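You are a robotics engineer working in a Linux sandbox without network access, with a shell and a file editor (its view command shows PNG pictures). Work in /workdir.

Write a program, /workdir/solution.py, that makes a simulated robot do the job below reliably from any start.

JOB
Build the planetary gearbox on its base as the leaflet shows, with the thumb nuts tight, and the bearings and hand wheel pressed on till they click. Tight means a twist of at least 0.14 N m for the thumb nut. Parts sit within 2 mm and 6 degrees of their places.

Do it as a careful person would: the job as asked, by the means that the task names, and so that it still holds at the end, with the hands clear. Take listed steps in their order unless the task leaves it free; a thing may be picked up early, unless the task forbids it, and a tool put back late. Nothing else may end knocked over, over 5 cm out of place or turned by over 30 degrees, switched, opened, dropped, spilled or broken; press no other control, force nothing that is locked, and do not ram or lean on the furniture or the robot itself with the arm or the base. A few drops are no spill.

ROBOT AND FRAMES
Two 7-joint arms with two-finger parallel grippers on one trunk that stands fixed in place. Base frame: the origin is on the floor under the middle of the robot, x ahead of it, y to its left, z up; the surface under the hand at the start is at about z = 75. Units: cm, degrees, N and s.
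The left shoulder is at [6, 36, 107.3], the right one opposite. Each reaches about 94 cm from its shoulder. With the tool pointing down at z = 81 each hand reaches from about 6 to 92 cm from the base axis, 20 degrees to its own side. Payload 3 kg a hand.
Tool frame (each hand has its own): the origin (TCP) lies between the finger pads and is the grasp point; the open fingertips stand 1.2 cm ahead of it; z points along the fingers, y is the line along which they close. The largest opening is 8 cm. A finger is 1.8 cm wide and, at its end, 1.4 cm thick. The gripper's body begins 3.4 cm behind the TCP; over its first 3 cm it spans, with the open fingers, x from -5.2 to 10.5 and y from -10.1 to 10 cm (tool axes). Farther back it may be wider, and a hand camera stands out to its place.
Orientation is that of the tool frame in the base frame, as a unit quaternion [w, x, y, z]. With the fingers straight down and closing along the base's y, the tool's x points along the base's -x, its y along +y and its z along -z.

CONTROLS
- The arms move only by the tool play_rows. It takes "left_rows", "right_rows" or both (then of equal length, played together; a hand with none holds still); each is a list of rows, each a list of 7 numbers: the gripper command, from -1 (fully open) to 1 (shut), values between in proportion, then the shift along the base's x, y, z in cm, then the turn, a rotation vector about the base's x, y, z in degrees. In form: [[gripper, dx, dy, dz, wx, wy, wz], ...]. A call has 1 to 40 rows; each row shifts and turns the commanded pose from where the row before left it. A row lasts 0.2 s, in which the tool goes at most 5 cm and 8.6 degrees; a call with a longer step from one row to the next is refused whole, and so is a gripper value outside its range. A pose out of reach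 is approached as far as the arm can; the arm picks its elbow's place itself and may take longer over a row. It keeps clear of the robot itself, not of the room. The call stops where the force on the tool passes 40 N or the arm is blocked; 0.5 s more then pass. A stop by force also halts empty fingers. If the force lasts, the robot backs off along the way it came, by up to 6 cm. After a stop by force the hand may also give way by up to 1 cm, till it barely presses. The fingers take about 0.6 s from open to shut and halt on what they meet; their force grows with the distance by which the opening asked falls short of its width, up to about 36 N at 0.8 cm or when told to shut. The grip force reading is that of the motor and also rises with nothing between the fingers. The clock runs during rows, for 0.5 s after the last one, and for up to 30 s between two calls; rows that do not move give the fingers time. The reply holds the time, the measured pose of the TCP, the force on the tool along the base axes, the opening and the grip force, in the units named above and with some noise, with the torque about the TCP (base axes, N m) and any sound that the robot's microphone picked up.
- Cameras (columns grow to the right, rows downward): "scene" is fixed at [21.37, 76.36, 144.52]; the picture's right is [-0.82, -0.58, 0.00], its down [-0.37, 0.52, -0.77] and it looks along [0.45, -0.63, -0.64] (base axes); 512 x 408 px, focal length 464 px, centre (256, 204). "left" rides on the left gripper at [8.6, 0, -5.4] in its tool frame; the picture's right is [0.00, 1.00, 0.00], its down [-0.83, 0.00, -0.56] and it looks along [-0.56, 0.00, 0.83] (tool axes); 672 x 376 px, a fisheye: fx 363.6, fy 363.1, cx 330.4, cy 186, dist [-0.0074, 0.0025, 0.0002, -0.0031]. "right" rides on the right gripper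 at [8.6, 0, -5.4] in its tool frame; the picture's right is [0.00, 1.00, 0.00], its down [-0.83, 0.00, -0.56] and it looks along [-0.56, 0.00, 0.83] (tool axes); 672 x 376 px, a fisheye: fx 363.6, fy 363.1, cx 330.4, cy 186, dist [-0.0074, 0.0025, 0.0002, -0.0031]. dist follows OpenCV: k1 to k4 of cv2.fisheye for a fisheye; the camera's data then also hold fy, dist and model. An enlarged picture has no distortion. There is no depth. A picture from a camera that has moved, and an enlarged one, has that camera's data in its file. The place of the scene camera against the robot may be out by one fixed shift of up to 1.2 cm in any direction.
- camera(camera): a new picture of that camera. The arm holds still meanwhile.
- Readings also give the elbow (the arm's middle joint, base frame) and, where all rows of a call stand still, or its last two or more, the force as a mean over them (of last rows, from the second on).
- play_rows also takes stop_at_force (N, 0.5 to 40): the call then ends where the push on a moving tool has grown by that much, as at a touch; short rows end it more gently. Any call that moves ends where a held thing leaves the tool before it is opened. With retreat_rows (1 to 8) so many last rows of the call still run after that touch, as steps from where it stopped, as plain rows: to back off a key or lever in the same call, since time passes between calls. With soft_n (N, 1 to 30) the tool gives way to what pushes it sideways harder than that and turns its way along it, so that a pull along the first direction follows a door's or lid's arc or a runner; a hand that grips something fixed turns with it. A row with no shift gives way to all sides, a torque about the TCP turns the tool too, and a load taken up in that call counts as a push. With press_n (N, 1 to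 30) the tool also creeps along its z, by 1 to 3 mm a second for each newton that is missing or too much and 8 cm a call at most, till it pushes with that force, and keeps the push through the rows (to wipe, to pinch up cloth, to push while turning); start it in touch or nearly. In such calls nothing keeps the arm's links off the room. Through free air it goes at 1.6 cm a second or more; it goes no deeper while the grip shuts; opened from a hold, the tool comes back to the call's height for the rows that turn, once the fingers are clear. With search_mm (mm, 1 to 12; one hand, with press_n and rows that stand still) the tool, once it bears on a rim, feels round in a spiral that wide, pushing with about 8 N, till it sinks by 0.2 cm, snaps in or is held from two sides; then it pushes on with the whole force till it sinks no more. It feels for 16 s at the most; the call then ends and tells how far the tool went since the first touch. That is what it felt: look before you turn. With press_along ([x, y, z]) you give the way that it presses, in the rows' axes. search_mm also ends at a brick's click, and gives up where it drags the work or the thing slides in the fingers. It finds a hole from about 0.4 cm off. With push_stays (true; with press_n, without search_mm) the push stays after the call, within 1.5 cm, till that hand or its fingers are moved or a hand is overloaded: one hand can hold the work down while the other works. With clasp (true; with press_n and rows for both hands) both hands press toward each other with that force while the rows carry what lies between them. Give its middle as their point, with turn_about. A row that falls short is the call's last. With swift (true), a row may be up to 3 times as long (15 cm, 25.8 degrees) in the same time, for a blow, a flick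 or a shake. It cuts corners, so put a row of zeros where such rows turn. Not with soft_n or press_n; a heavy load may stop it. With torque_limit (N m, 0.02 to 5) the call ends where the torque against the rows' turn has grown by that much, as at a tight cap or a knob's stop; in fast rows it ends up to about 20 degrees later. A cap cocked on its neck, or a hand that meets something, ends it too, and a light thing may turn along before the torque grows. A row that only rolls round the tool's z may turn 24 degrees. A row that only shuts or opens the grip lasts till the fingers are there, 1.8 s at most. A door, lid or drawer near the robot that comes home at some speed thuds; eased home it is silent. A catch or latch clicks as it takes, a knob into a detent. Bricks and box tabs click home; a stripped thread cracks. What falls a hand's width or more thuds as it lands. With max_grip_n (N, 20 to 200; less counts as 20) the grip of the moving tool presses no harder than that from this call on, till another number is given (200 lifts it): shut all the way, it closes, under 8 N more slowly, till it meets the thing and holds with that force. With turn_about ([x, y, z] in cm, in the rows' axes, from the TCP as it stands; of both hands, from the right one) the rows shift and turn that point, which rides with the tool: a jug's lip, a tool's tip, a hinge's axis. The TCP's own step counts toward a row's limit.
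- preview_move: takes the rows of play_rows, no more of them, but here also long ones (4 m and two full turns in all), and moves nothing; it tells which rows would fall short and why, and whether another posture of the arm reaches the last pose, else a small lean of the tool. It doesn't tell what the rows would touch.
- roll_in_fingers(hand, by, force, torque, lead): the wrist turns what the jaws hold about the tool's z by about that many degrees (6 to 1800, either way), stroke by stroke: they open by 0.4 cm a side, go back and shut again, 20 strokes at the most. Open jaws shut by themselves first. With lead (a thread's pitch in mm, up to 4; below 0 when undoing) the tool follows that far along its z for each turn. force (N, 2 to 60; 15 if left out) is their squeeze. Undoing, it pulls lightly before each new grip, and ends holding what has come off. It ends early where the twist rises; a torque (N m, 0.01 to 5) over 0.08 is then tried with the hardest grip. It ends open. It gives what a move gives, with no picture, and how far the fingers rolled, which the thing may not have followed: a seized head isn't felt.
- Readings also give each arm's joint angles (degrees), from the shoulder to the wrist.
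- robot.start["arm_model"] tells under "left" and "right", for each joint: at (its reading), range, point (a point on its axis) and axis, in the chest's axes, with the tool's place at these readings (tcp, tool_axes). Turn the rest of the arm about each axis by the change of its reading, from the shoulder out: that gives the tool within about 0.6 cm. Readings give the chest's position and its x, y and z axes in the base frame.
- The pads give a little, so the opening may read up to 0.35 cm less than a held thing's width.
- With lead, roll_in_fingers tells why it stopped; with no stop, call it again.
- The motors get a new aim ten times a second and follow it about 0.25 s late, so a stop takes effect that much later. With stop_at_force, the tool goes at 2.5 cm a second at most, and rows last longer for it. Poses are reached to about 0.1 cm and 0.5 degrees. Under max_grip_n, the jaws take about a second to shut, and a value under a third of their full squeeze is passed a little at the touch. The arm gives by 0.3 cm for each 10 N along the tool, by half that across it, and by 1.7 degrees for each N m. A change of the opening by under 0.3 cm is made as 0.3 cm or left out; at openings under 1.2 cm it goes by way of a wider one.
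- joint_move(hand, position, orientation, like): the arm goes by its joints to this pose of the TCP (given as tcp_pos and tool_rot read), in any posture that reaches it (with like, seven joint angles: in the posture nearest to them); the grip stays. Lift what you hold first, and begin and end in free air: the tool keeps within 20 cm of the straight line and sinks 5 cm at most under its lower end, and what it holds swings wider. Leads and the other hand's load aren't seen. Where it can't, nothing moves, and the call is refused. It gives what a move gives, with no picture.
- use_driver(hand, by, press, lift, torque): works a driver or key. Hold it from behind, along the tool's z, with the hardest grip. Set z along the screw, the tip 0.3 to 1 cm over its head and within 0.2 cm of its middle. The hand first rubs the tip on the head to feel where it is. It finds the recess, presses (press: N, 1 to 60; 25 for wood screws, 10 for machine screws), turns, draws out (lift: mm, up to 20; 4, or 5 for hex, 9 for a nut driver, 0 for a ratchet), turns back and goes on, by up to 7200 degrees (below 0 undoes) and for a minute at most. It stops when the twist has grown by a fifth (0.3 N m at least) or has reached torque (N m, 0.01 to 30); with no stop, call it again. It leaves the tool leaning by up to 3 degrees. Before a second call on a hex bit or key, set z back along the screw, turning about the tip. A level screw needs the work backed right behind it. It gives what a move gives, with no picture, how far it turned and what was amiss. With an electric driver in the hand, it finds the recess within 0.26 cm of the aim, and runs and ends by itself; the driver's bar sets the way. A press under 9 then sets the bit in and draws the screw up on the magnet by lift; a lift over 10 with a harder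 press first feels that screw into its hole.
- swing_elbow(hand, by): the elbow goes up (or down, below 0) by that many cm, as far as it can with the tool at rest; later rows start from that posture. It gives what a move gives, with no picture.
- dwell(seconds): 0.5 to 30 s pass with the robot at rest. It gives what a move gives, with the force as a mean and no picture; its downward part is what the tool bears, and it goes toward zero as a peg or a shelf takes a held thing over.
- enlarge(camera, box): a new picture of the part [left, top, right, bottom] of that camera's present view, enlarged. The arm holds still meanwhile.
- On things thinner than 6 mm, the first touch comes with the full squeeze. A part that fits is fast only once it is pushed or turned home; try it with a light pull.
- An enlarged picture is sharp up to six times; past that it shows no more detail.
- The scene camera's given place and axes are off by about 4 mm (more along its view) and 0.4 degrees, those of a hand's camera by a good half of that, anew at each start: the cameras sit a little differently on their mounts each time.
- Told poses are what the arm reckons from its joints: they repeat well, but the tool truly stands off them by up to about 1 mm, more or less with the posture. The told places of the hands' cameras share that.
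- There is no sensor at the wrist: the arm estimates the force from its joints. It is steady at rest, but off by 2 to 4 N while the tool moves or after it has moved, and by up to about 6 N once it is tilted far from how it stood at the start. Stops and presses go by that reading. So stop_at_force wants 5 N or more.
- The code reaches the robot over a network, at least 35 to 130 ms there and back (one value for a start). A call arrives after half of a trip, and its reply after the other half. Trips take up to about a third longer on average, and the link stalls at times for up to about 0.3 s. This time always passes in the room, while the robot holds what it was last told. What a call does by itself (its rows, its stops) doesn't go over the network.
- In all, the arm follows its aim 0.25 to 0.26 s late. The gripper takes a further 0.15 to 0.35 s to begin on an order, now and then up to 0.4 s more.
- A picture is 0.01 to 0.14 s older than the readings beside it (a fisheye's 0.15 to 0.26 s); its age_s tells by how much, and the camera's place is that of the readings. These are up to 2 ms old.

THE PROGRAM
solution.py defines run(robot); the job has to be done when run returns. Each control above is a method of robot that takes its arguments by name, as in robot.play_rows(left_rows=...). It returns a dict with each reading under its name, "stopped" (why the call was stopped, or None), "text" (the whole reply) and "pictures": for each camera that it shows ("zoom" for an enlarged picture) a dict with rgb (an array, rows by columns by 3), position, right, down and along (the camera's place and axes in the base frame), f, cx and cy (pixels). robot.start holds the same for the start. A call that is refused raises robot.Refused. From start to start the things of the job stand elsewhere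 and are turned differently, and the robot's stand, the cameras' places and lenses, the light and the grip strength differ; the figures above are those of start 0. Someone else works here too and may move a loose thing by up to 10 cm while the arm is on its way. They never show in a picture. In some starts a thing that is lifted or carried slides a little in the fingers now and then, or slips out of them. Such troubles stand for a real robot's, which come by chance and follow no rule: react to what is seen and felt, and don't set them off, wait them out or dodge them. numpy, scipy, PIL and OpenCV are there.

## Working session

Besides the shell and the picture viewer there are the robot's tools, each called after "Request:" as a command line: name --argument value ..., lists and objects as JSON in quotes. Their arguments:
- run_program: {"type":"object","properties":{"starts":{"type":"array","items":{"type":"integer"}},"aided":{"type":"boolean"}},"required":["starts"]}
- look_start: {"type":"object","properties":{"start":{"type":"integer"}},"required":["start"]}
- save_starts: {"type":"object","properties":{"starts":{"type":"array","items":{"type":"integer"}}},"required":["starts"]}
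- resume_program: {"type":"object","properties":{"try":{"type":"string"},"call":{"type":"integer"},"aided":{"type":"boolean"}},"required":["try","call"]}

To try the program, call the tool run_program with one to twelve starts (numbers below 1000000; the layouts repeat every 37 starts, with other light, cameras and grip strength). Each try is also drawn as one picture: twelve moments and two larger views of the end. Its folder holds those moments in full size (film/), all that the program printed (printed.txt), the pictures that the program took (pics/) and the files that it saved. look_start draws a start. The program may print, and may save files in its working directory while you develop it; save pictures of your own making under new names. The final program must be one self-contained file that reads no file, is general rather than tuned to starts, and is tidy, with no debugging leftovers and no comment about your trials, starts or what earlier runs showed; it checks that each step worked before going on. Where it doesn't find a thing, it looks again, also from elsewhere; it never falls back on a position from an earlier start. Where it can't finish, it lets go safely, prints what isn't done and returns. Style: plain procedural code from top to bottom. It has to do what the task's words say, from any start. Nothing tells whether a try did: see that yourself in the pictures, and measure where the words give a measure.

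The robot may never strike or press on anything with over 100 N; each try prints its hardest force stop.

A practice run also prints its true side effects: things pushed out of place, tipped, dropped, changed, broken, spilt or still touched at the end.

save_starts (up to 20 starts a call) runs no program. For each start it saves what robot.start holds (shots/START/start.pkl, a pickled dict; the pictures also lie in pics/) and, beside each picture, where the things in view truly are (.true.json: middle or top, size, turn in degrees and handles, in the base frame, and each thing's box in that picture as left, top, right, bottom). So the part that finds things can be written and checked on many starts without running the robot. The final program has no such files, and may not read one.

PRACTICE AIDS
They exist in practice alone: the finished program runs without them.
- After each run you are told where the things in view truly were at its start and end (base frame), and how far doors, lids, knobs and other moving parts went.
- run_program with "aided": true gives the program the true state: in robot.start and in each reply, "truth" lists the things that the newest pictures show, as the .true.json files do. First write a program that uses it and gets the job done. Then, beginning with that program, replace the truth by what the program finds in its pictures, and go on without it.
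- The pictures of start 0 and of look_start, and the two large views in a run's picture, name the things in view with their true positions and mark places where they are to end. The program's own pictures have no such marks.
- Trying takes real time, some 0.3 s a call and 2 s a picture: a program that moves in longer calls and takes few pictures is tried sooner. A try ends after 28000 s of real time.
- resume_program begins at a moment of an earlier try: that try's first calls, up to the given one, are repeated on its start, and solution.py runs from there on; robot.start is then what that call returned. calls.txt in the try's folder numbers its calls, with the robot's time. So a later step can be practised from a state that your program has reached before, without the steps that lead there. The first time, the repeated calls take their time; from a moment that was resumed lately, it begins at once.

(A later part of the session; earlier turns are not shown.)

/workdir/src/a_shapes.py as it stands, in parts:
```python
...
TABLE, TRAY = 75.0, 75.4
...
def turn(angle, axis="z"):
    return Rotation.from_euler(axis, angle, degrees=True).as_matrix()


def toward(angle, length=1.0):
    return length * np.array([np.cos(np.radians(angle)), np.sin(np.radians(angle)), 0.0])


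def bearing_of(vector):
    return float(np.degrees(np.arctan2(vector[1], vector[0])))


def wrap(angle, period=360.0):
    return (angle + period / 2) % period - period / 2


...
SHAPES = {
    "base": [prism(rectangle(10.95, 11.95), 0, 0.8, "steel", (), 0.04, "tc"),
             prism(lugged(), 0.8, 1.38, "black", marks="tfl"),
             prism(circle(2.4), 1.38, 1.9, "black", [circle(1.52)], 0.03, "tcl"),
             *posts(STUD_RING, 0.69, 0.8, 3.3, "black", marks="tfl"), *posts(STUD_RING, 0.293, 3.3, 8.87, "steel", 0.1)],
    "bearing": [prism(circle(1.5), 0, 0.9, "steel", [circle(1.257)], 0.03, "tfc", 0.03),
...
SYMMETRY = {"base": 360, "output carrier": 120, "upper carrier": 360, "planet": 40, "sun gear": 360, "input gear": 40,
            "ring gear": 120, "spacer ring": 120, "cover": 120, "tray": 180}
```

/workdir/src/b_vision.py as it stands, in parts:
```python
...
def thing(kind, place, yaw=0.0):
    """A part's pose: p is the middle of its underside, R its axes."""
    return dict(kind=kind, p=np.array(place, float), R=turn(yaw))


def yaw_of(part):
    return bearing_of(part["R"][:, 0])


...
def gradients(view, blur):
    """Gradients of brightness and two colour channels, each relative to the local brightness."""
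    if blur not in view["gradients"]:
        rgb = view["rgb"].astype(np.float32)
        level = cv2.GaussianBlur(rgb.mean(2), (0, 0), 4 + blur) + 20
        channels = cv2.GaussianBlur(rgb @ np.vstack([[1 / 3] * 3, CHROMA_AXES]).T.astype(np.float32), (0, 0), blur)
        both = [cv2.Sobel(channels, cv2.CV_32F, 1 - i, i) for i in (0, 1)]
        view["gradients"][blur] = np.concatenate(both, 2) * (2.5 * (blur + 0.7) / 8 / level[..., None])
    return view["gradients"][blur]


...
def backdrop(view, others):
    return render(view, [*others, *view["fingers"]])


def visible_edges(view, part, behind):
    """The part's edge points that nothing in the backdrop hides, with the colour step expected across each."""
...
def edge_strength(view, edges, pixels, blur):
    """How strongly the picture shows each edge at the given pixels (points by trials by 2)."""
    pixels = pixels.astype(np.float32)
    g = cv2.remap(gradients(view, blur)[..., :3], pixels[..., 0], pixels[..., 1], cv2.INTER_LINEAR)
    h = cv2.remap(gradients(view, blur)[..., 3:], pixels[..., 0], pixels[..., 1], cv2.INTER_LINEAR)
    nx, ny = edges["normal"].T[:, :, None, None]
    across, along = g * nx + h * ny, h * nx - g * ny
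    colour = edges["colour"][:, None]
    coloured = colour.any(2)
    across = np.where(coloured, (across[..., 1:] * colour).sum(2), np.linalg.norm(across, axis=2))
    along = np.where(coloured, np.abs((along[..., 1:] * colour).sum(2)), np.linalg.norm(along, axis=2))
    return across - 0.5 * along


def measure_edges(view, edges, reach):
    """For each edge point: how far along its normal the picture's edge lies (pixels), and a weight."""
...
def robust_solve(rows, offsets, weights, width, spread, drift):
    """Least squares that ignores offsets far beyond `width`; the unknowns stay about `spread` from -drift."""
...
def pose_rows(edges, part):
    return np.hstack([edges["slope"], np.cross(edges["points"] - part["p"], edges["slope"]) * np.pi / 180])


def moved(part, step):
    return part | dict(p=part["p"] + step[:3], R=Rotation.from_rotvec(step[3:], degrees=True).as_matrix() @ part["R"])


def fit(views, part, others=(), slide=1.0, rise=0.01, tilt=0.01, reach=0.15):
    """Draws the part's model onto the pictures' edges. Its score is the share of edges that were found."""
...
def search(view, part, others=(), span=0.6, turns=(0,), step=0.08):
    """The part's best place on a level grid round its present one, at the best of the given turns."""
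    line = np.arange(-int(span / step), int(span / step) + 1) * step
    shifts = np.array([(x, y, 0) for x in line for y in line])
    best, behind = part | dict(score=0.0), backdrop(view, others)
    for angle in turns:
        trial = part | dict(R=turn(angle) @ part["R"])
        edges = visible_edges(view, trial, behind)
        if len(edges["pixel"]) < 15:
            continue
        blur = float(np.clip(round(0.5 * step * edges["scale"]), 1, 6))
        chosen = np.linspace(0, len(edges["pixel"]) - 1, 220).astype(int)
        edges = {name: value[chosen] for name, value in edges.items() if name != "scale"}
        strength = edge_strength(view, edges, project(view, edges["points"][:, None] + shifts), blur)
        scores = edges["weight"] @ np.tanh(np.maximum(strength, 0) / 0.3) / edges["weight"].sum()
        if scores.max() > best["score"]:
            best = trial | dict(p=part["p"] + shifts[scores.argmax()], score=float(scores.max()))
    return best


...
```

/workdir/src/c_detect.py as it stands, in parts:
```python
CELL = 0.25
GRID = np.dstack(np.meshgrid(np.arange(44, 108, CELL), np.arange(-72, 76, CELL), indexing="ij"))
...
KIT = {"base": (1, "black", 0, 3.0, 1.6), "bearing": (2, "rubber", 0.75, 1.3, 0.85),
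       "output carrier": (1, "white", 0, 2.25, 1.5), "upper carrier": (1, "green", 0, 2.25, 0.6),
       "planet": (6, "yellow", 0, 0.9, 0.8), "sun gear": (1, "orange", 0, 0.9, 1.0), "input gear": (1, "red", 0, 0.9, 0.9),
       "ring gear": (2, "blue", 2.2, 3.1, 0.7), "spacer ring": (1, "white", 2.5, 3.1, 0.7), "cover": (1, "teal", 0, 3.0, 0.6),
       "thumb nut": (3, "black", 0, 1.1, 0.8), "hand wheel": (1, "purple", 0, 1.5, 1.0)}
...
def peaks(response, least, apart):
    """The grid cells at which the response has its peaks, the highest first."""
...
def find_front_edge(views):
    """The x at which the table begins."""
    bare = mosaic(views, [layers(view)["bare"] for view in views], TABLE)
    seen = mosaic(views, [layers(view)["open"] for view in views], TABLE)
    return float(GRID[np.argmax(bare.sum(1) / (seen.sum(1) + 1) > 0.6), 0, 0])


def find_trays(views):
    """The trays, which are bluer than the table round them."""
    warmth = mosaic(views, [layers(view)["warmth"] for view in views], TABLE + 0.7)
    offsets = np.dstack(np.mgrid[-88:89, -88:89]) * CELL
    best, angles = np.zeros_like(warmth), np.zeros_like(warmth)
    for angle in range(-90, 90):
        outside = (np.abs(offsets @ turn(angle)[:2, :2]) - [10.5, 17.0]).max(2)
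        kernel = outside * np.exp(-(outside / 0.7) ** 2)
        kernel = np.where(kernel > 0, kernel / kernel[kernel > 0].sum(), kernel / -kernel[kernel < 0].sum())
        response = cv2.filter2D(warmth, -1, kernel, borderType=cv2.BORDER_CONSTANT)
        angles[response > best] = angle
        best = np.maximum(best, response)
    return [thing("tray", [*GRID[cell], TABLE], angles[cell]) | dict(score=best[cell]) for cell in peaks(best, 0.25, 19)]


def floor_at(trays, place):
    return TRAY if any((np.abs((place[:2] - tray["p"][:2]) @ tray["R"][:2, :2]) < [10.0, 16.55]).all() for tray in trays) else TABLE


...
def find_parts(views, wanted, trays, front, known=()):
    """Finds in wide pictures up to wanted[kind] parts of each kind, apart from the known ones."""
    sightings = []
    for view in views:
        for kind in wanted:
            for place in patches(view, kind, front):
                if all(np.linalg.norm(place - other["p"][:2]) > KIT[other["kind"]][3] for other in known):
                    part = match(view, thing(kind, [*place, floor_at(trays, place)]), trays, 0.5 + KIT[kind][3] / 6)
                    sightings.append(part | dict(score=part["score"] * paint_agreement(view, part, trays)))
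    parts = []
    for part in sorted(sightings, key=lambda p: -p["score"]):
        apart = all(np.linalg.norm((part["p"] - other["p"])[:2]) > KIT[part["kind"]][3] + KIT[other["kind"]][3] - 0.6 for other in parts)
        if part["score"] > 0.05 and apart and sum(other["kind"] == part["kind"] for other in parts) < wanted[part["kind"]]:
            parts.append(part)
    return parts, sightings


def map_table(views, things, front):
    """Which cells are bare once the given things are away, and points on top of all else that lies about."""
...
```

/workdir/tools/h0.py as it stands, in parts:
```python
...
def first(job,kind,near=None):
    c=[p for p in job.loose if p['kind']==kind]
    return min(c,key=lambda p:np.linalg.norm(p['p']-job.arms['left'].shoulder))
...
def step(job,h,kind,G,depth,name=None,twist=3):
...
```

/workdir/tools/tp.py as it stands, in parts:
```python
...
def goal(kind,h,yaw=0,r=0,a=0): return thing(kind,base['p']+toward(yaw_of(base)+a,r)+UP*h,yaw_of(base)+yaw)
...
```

```bash
cd /workdir && python3 - <<'E'
s=open('src/c_detect.py').read()
s=s.replace('''    return [thing("tray", [*GRID[cell], TABLE], angles[cell]) | dict(score=best[cell]) for cell in peaks(best, 0.25, 19)]''','''    return [thing("tray", [*GRID[cell], TABLE], angles[cell]) for cell in peaks(best, 0.6, 19)[:2]]''')
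s=s.replace('''        if part["score"] > 0.05 and apart''','''        if part["score"] > 0.22 and apart''')
s=s.replace("    return parts, sightings\n","    return parts\n")
open('src/c_detect.py','w').write(s)
s=open('src/b_vision.py').read()
s=s.replace('''        both = [cv2.Sobel(channels, cv2.CV_32F, 1 - i, i) for i in (0, 1)]
        view["gradients"][blur] = np.concatenate(both, 2) * (2.5 * (blur + 0.7) / 8 / level[..., None])
''','''        gain = 2.5 * (blur + 0.7) / 8 / level[..., None]
        view["gradients"][blur] = [cv2.Sobel(channels, cv2.CV_32F, 1 - i, i) * gain for i in (0, 1)]
''')
s=s.replace('''    pixels = pixels.astype(np.float32)
    g = cv2.remap(gradients(view, blur)[..., :3], pixels[..., 0], pixels[..., 1], cv2.INTER_LINEAR)
    h = cv2.remap(gradients(view, blur)[..., 3:], pixels[..., 0], pixels[..., 1], cv2.INTER_LINEAR)
    nx, ny = edges["normal"].T[:, :, None, None]
    across, along = g * nx + h * ny, h * nx - g * ny
    colour = edges["colour"][:, None]
    coloured = colour.any(2)
    across = np.where(coloured, (across[..., 1:] * colour).sum(2), np.linalg.norm(across, axis=2))
    along = np.where(coloured, np.abs((along[..., 1:] * colour).sum(2)), np.linalg.norm(along, axis=2))
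    return across - 0.5 * along
''','''    g, h = [cv2.remap(slope, pixels.astype(np.float32), None, cv2.INTER_LINEAR) for slope in gradients(view, blur)]
    nx, ny = edges["normal"].T[:, :, None, None].astype(np.float32)
    colour = edges["colour"].astype(np.float32)
    across, along = [np.where(colour.any(1)[:, None], np.einsum("ptc,pc->pt", step[..., 1:], colour),
                              np.sqrt(np.einsum("ptc,ptc->pt", step, step))) for step in (g * nx + h * ny, h * nx - g * ny)]
    return across - 0.5 * np.abs(along)
''')
s=s.replace('''    line = np.arange(-int(span / step), int(span / step) + 1) * step''','''    line = np.arange(-round(span / step), round(span / step) + 1) * step''')
open('src/b_vision.py','w').write(s)
E
cat > src/d_arm.py <<'E'


DOWN = np.diag([-1.0, 1.0, -1.0])
UP = np.array([0.0, 0.0, 1.0])
TIP = 1.2
CRUISE = 87.5
SIDES = {"left": 1, "right": -1}


class Setback(Exception):
    """The present try at a step has failed, and the step is to be begun again."""


def note(job, reply):
    job.now.update(reply)
    if any(line.startswith("heard") and ("snap" in line or "click" in line) for line in reply["text"].splitlines()):
        job.clicks += 1
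    return reply


def tool_axes(yaw, lean=0.0):
    """Fingers down; at yaw 0 the camera is on the robot's side, and a lean above 0 is toward the camera."""
    return turn(yaw) @ turn(-lean, "y") @ DOWN


def tool_pose(job, hand):
    w, x, y, z = job.now[hand + "_tool_rot"]
    return np.array(job.now[hand + "_tcp_pos"], float), Rotation.from_quat([x, y, z, w]).as_matrix()


def force_on(job, hand):
    return np.array(job.now[hand + "_wrist_force"], float)


def held_part(job, hand):
    """Where the thing in this hand is now."""
    place, axes = tool_pose(job, hand)
    held = job.arms[hand].held
    return held | dict(p=place + axes @ held["p"], R=axes @ held["R"])


def take_hold(job, hand, part):
    place, axes = tool_pose(job, hand)
    job.arms[hand].held = part | dict(p=(part["p"] - place) @ axes, R=axes.T @ part["R"])


def resume_aim(job, hand):
    """Takes the commanded pose to be the measured one, as it is after a stop."""
    arm = job.arms[hand]
    arm.p, arm.R = tool_pose(job, hand)
    arm.yaw += wrap(bearing_of(arm.R[:, 1]) - 90 - arm.yaw)
    arm.lean = float(np.degrees(np.arcsin(arm.R[:, 2] @ toward(arm.yaw))))


def rest(job, hand):
    note(job, job.robot.dwell(seconds=0.5))
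    resume_aim(job, hand)
    held = job.arms[hand].held
    if held and job.now[hand + "_gripper_width"] < 0.4:
        job.arms[hand].held, job.stale = None, True
        raise Setback(f"the {held['kind']} slipped out of the fingers")


def play(job, hand, steps, **options):
    rows = [[job.arms[hand].jaws, *map(float, step)] for step in steps]
    return note(job, job.robot.play_rows(**{hand + "_rows": rows}, **options))


def glide(job, hand, place, yaw=None, lean=None, pace=4.0, **options):
    """A straight move, `pace` cm a row. Tells whether it got to its end."""
    arm = job.arms[hand]
    start = np.array([*arm.p, arm.yaw, arm.lean])
    end = np.array([*place, arm.yaw if yaw is None else yaw, arm.lean if lean is None else lean])
    count = int(np.ceil(max(np.linalg.norm((end - start)[:3]) / pace, np.linalg.norm((end - start)[3:]) / 7.5, 1)))
    share = np.ones(count) if count < 3 or pace < 1 else np.array([0.3, 0.7, *np.ones(count - 1), 0.7, 0.3])
    points = start + np.outer(np.cumsum(share) / share.sum(), end - start)
    for i in range(0, len(points), 40):
        steps = []
        for point in points[i:i + 40]:
            axes = tool_axes(*point[3:])
            steps.append([*(point[:3] - arm.p), *Rotation.from_matrix(axes @ arm.R.T).as_rotvec(degrees=True)])
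            arm.p, arm.R, arm.yaw, arm.lean = point[:3], axes, point[3], point[4]
        reply = play(job, hand, steps, **options)
        if reply["stopped"] or "out of reach" in reply["text"]:
            arm.yaw = min(points[i:i + 40, 3], key=lambda y: abs(wrap(bearing_of(tool_pose(job, hand)[1][:, 1]) - 90 - y)))
            rest(job, hand)
            return False
    return True


def set_jaws(job, hand, opening):
    job.arms[hand].jaws = float(np.clip(1 - opening / 4, -1, 1))
    play(job, hand, np.zeros((3, 6)))
    return job.now[hand + "_gripper_width"]


def spare_reach(job, hand, tip, axes):
    """How much farther from the shoulder the wrist could be."""
    flange = tip - (20.7 + TIP) * axes[:, 2] - job.arms[hand].shoulder
    axial = flange @ axes[:, 2]
    return 71.9 - float(np.hypot(axial, np.sqrt(flange @ flange - axial ** 2) - 8.8))


def outward_yaw(job, hand, place):
    """The yaw that turns the camera to the arm's shoulder."""
    return bearing_of(place - job.arms[hand].shoulder)


def distance_from(job, hand, place):
    return np.linalg.norm(place[..., :2] - job.arms[hand].shoulder[:2], axis=-1)


def travel(job, hand, place, yaw, lean=0.0, height=CRUISE):
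    """Goes up to `height`, across, and down to the place, or as near to it as the arm reaches."""
    arm, axes = job.arms[hand], tool_axes(yaw, lean)
    place = np.array(place, float)
    place -= toward(outward_yaw(job, hand, place), max(0.6 - spare_reach(job, hand, place + TIP * axes[:, 2], axes), 0))
    above = np.array([*place[:2], max(height, place[2])])
    if arm.p[2] < height - 0.5:
        glide(job, hand, [*arm.p[:2], height], pace=2.5)
    if abs(yaw - arm.yaw) > 25 and (lean or abs(arm.lean) > 1):
        # A leaning hand reaches less far at other yaws, so it turns nearer to the shoulder.
        inward = above - toward(outward_yaw(job, hand, above), max(distance_from(job, hand, above) - 74, 0))
        glide(job, hand, inward, yaw, lean)
    arrived = glide(job, hand, above, yaw, lean) and (place[2] > height - 0.1 or glide(job, hand, place, pace=2.0))
    rest(job, hand)
    if not arrived:
        raise Setback(f"the {hand} hand did not get to {place.round()}")


def park(job, hand):
    if not job.arms[hand].parked:
        travel(job, hand, [58, 45 * SIDES[hand], 104], 0)
        job.arms[hand].parked = True


def call_on(job, hand):
    """Gets the other hand out of this one's way."""
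    park(job, "left" if hand == "right" else "right")
    job.arms[hand].parked = False


def remounted(view, mount):
    """The view with its camera's pose corrected for how the camera sits on its mount."""
    eye, axes = view["told"]
    error = Rotation.from_rotvec(mount[3:] @ axes, degrees=True).as_matrix()
    return view | dict(eye=eye + mount[:3] @ axes, axes=axes @ error.T)


def take_picture(job, hand, box):
    picture = job.robot.enlarge(camera=hand, box=[int(v) for v in box])["pictures"]["zoom"]
    left, _, right = np.linalg.svd(np.array([picture["right"], picture["down"], picture["along"]], float))
    place, axes = tool_pose(job, hand)
    width = job.now[hand + "_gripper_width"]
    fingers = [dict(kind="finger", p=place + axes @ [0, side * width / 2, TIP], R=axes @ np.diag([-side, side, -1.0]))
               for side in (1, -1)]
    view = dict(rgb=picture["rgb"], told=(np.array(picture["position"], float), left @ right), f=picture["f"],
                centre=np.array([picture["cx"], picture["cy"]]) - 0.5, gradients={}, fingers=fingers, hand=hand,
                carried=[held_part(job, hand)] if job.arms[hand].held else [])
    return remounted(view, job.arms[hand].mount)


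def look(job, hand, centre, radius):
    """An enlarged picture of what lies within `radius` of `centre`."""
    arm = job.arms[hand]
    place, axes = tool_pose(job, hand)
    ray = arm.lens_axes @ ((centre - place) @ axes - arm.lens_place)
    off_axis = np.hypot(ray[0], ray[1]) + 1e-9
    middle = arm.lens_centre + arm.lens_f * np.arctan2(off_axis, ray[2]) * ray[:2] / off_axis
    half = np.clip(arm.lens_f * np.arctan(radius / np.linalg.norm(ray)), 54, arm.lens_size[1] / 2)
    middle = np.clip(middle, half, arm.lens_size - half)
    return take_picture(job, hand, (*(middle - half), *(middle + half)))


def new_job(robot):
    job = SimpleNamespace(robot=robot, now=dict(robot.start), arms={}, clicks=0, stale=False,
                          base=None, stack=[], loose=[], trays=[], stands=[])
    for hand in SIDES:
        picture = robot.start["pictures"][hand]
        place, axes = tool_pose(job, hand)
        job.arms[hand] = SimpleNamespace(
            yaw=0.0, jaws=-1.0, held=None, parked=False, mount=np.zeros(6), lens_place=(picture["position"] - place) @ axes,
            lens_axes=np.array([picture["right"], picture["down"], picture["along"]]) @ axes, lens_f=picture["f"],
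            lens_centre=np.array([picture["cx"], picture["cy"]]), lens_size=np.array(picture["rgb"].shape[1::-1]),
            shoulder=np.array(robot.start["chest position"]) + robot.start["arm_model"][hand]["point"][0])
        resume_aim(job, hand)
    return job
E
cat > src/e_plan.py <<'E'


# Boxes in the tool frame: from x, to x, from y, to y, and how far above the fingertips each begins.
FINGER_BOXES = np.array([[-0.9, 0.9, 0.0, 1.45, 0.0], [-0.9, 0.9, 0.3, 2.05, 1.7], [-0.9, 0.9, 0.8, 2.6, 2.5],
                         [-1.1, 1.1, 1.0, 2.65, 3.3]])
BODY_BOXES = np.array([[-1.97, 1.97, -10.1, 10.1, 4.6], [-5.2, 0, -2.5, 2.5, 5.7], [7.0, 10.5, -3.0, 3.0, 4.6],
                       [0, 10.5, -3.0, 3.0, 7.6]])
# Per part: the width gripped, the hand's yaws against the part's, the farthest offset along the pads,
# and the heights of the fingertips over the part's underside, the best first.
GRIPS = {"bearing": (3.0, (0,), 0.45, (0.4,)),
         "output carrier": (4.5, range(0, 120, 5), 0.45, (1.1,)),
         "upper carrier": (4.5, range(0, 360, 10), 0.45, (0.2, 0.4)),
         "planet": (1.86, (10, 30), 0.3, (0.3, 0.55)),
         "sun gear": (0.89, (0, 90, 180, 270), 0.3, (1.45,)),
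         "input gear": (0.96, (0, 10, 20, 30), 0.0, (2.4,)),
         "ring gear": (5.96, (0, 60), 0.6, (0.3,)),
         "spacer ring": (5.96, (0, 60), 0.6, (0.25,)),
         "cover": (5.96, (0, 60), 0.6, (0.2,)),
         "thumb nut": (2.12, (0,), 0.3, (0.5,)),
         "hand wheel": (2.96, (0,), 0.3, (0.8,))}
YAW_RANGE = {"left": (-195, 105), "right": (-105, 195)}
BUILD_LEANS = (0, 4, -4, 8, -8, -12)
CARRY_LEANS = (0, 6, -6, 12, -12, -18, -24, -30)


def surface_points(kind):
    points = []
    grid = np.mgrid[-6:6.1:0.6, -6:6.1:0.6].reshape(2, -1).T
    for solid in SHAPES[kind]:
        rim = np.vstack([loop[::2] for loop in solid["points"]])
        inside = [point for point in grid
                  if sum(cv2.pointPolygonTest(loop.astype(np.float32), point, False) > 0 for loop in solid["loops"]) == 1]
        points.append(np.pad(np.vstack([rim, *inside]), ((0, 0), (0, 1)), constant_values=solid["top"]))
        for level in np.arange(solid["top"] - 0.7, solid["foot"] + 0.7, -0.7):
            points.append(np.pad(rim, ((0, 0), (0, 1)), constant_values=level))
    return np.vstack(points)


SURFACES = {kind: surface_points(kind) for kind in SHAPES}


def surface_of(part):
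    return SURFACES[part["kind"]] @ part["R"].T + part["p"]


def height_of(part):
    return max(solid["top"] for solid in SHAPES[part["kind"]])


def middle_of(part):
    return part["p"] + part["R"][:, 2] * height_of(part) / 2


def radius_of(part):
    return float(np.linalg.norm(surface_of(part) - middle_of(part), axis=1).max())


def neighbours(job, part):
    near = [other for other in (job.base, *job.stack, *job.loose, *job.stands)
            if other and other is not part and np.linalg.norm(other["p"] - part["p"]) < 18]
    return near + job.trays


def obstacles(job, place, part):
    """Points on all but the part that a hand might touch whose fingertips are at the place."""
    things = [other for other in neighbours(job, dict(p=place)) if other is not part]
    points = np.vstack([job.clutter, *map(surface_of, things)])
    distance = np.linalg.norm((points - place)[:, :2], axis=1)
    return points[(distance < 13) & (points[:, 2] > place[2] + np.where(distance < 7.5, -0.8, 1.2))]


def clearance(points, tip, axes, shut, opened):
    """The least gap between the points and a hand that comes down to `tip` and moves its fingers there."""
    if not len(points):
        return 9.0
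    x, y, z = ((points - tip) @ axes).T
    y = np.abs(y)
    boxes = np.vstack([FINGER_BOXES + [0, 0, shut / 2, opened / 2, 0], BODY_BOXES]).T[:, :, None]
    return float(np.max([boxes[0] - x, x - boxes[1], boxes[2] - y, y - boxes[3], boxes[4] + z], 0).min())


def period_of(pose):
    """The turn after which a pose is as good as before."""
    return pose.get("period", SYMMETRY.get(pose["kind"], 10))


def fingertips(part, grip, yaw):
    return part["p"] + grip.height * UP - toward(yaw, grip.offset)


def best_approach(job, hand, pose, grip, points, gap):
    """Of the yaws that give this grip on a part in this pose: the best one's merit, its clearance, and the yaw."""
    width, own = GRIPS[pose["kind"]][0], surface_of(pose)
    outward = outward_yaw(job, hand, pose["p"])
    low, high = np.add(YAW_RANGE[hand], outward)
    best = (-np.inf, -np.inf, None)
    yaws = np.arange(low + (yaw_of(pose) + grip.turn - low) % period_of(pose), high, period_of(pose))
    for yaw in sorted(yaws, key=lambda y: abs(y - outward)):
        cost = 0.15 * ((yaw - outward) / 90) ** 2
        tip, axes = fingertips(pose, grip, yaw), tool_axes(yaw, grip.lean)
        if 0.45 - cost > best[0] and spare_reach(job, hand, tip, axes) > 0.8:
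            room = clearance(points, tip, axes, width, width + gap)
            if "period" not in pose:
                jutting = own[np.abs((own - tip) @ axes[:, 1]) > width / 2 + 0.05]
                room = min(room, 0.1 + clearance(jutting, tip, axes, width, width + gap))
            best = max(best, (min(room, 0.45) - cost - 3 * max(0.15 - room, 0), room, yaw))
    return best


def plan_grip(job, hand, part, goal, leans, least_room=0.03):
    """A grip that has room both where the part lies and where it goes, or None."""
    _, turns, farthest, heights = GRIPS[part["kind"]]
    offsets = np.arange(-farthest, farthest + 0.01, 0.15)
    if goal.get("centred"):
        offsets, leans = (0,), (0,)
    grips = [SimpleNamespace(turn=angle, offset=offset - 0.01 * lean, height=height + 0.014 * abs(lean), lean=lean,
                             cost=0.25 * offset ** 2 + 0.015 * abs(lean) + 0.6 * (height - heights[0]))
             for angle in turns for offset in offsets for height in heights for lean in leans]
    here, there = [obstacles(job, end["p"] + heights[0] * UP, part) for end in (part, goal)]
    best, best_merit = None, -np.inf
    for grip in sorted(grips, key=lambda g: g.cost):
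        if 0.9 - grip.cost <= best_merit + 0.03:
            break
        take_merit, take_room, grip.take_yaw = best_approach(job, hand, part, grip, here, 0.9)
        if take_room > least_room and take_merit + 0.45 - grip.cost > best_merit:
            put_merit, put_room, grip.put_yaw = best_approach(job, hand, goal, grip, there, 0.45)
            if put_room > 0.03 and put_merit + take_merit - grip.cost > best_merit:
                best, best_merit = grip, put_merit + take_merit - grip.cost
                grip.rooms = (take_room, put_room)
    return best


def free_spots(job, part, hands):
    """Poses for the part on bare table or tray, the easiest for these hands first."""
    free = job.bare.astype(np.uint8)
    for other in (job.base, *job.loose, *job.stands, *job.trays):
        if other is not part:
            outline = (SHAPES[other["kind"]][other["kind"] == "output carrier"]["loops"][0] @ other["R"][:2, :2].T
                       + other["p"][:2] - GRID[0, 0]) / CELL
            cv2.drawContours(free, [outline[:, ::-1].round().astype(np.int32)], 0, 0, 4 if other["kind"] == "tray" else -1)
    room = cv2.distanceTransform(free, cv2.DIST_L2, 5) * CELL - np.linalg.norm(SURFACES[part["kind"]][:, :2], axis=1).max()
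    merit = 50 + np.minimum(room, 3.5) - 0.02 * np.linalg.norm(GRID - part["p"][:2], axis=2)
    merit -= 0.5 * np.maximum(11 - np.linalg.norm(GRID - job.base["p"][:2], axis=2), 0)
    for hand, weight in zip(hands, (1.0, 0.4)):
        merit -= weight * np.maximum(distance_from(job, hand, GRID) - 76, 0)
    merit *= (room > 0.5) & (GRID[..., 0] > job.front + 4)
    return [thing(part["kind"], [*GRID[cell], floor_at(job.trays, GRID[cell])]) | dict(period=10)
            for cell in peaks(merit.astype(np.float32), 1, 2)[:10]]
E
cat > src/f_survey.py <<'E'


# Where the hands go for wide pictures: x, y to the hand's own side, and yaw. The second round is for what is missing.
SURVEY_ROUNDS = [{"left": [(62, 22, 0), (62, 50, 0)], "right": [(62, 5, 0), (62, 33, 0)]},
                 {"left": [(74, 10, 0), (74, 38, 0), (68, 62, 0)], "right": [(74, 18, 0), (72, 48, 0)]}]
WIDE_BOX = (170, 0, 490, 320)


def wide_views(job, poses):
    views = []
    for hand in SIDES:
        call_on(job, hand)
        if job.arms[hand].jaws > -1 and not job.arms[hand].held:
            glide(job, hand, [*job.arms[hand].p[:2], max(job.arms[hand].p[2], CRUISE)])
            set_jaws(job, hand, 8)
        for x, y, yaw in poses[hand]:
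            travel(job, hand, [x, y * SIDES[hand], 106], yaw)
            views.append(take_picture(job, hand, WIDE_BOX))
    return views


def still_loose(job):
    """How many parts of each kind should be lying about."""
    taken = [part["kind"] for part in (job.base, *job.stack, *(arm.held for arm in job.arms.values())) if part]
    return {kind: entry[0] - taken.count(kind) for kind, entry in KIT.items() if entry[0] > taken.count(kind)}


def take_stock(job, views):
    """Finds the trays, the loose parts and the clutter anew. Tells whether every part was seen."""
    job.front, job.trays = find_front_edge(views), find_trays(views)
    wanted = still_loose(job)
    job.loose = find_parts(views, wanted, job.trays, job.front, [job.base] if job.base else [])
    complete = len(job.loose) == sum(wanted.values())
    job.base = job.base or next((part for part in job.loose if part["kind"] == "base"), None)
    job.loose = [part for part in job.loose if part is not job.base]
    things = [part for part in (job.base, *job.stack, *job.loose, *job.stands, *job.trays) if part]
    job.bare, job.clutter = map_table(views, things, job.front)
    job.stale = False
    return complete


def survey(job):
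    views = []
    for poses in SURVEY_ROUNDS:
        views += wide_views(job, poses)
        if take_stock(job, views):
            break
    return views


def solve_mount(views, part, others):
    """Finds the camera's mount error from views of one level part. Gives it with the part's pose."""
    x = np.zeros(12 + 3 * len(views))
    spread = [0.3] * 3 + [0.4] * 3 + [2, 2, 0.08, 0.03, 0.03, 10] + [0.02] * (3 * len(views))
    for reach in (0.5, 0.4, 0.3, 0.25, 0.2, 0.12, 0.08, 0.06, 0.05):
        rows, offsets, weights = [], [], []
        for i, view in enumerate(views):
            view = remounted(view, x[:6])
            trial = moved(part, x[6:12] + [*x[12 + 3 * i:15 + 3 * i], 0, 0, 0])
            edges = visible_edges(view, trial, backdrop(view, others))
            offset, weight = measure_edges(view, edges, reach)
            block = np.zeros((len(offset), len(x)))
            block[:, :6] = -(pose_rows(edges, dict(p=view["eye"])).reshape(-1, 3) @ view["axes"].T).reshape(-1, 6)
            block[:, 6:12] = pose_rows(edges, trial)
            block[:, 12 + 3 * i:15 + 3 * i] = edges["slope"]
            rows.append(block / edges["scale"])
            offsets.append(offset / edges["scale"])
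            weights.append(weight)
        x += robust_solve(np.vstack(rows), np.concatenate(offsets), np.concatenate(weights), reach / 3, spread, x)
    return x[:6], moved(part, x[6:12])


def calibrate(job, hand):
    """Looks at a large part from three sides, to learn how the hand's camera sits on its mount."""
    large = [job.base, *(part for part in job.loose if part["kind"] in ("ring gear", "cover"))]
    part = min(large, key=lambda p: distance_from(job, hand, p["p"]) - 12 * (p is job.base))
    others, views = neighbours(job, part), []
    call_on(job, hand)
    for angle, height, back in ((0, 93, 3), (-80, 88, 0), (80, 88, 0)):
        yaw = outward_yaw(job, hand, part["p"]) + angle
        travel(job, hand, [*(part["p"] - toward(yaw, back))[:2], height], yaw)
        views.append(look(job, hand, middle_of(part), min(radius_of(part) + 1, 7.5)))
    seen = [fit([view], search(view, part, others, 0.8), others) for view in views]
    mount, pose = solve_mount(views, part | dict(p=np.mean([p["p"] for p in seen], 0)), others)
    if min(fit([remounted(view, mount)], pose, others, slide=0.02)["score"] for view in views) < 0.35:
        job.stale = True
        raise Setback(f"the {part['kind']} did not show clearly")
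    job.arms[hand].mount = mount
    part.update(pose)
E
```

```text
(no output)
```

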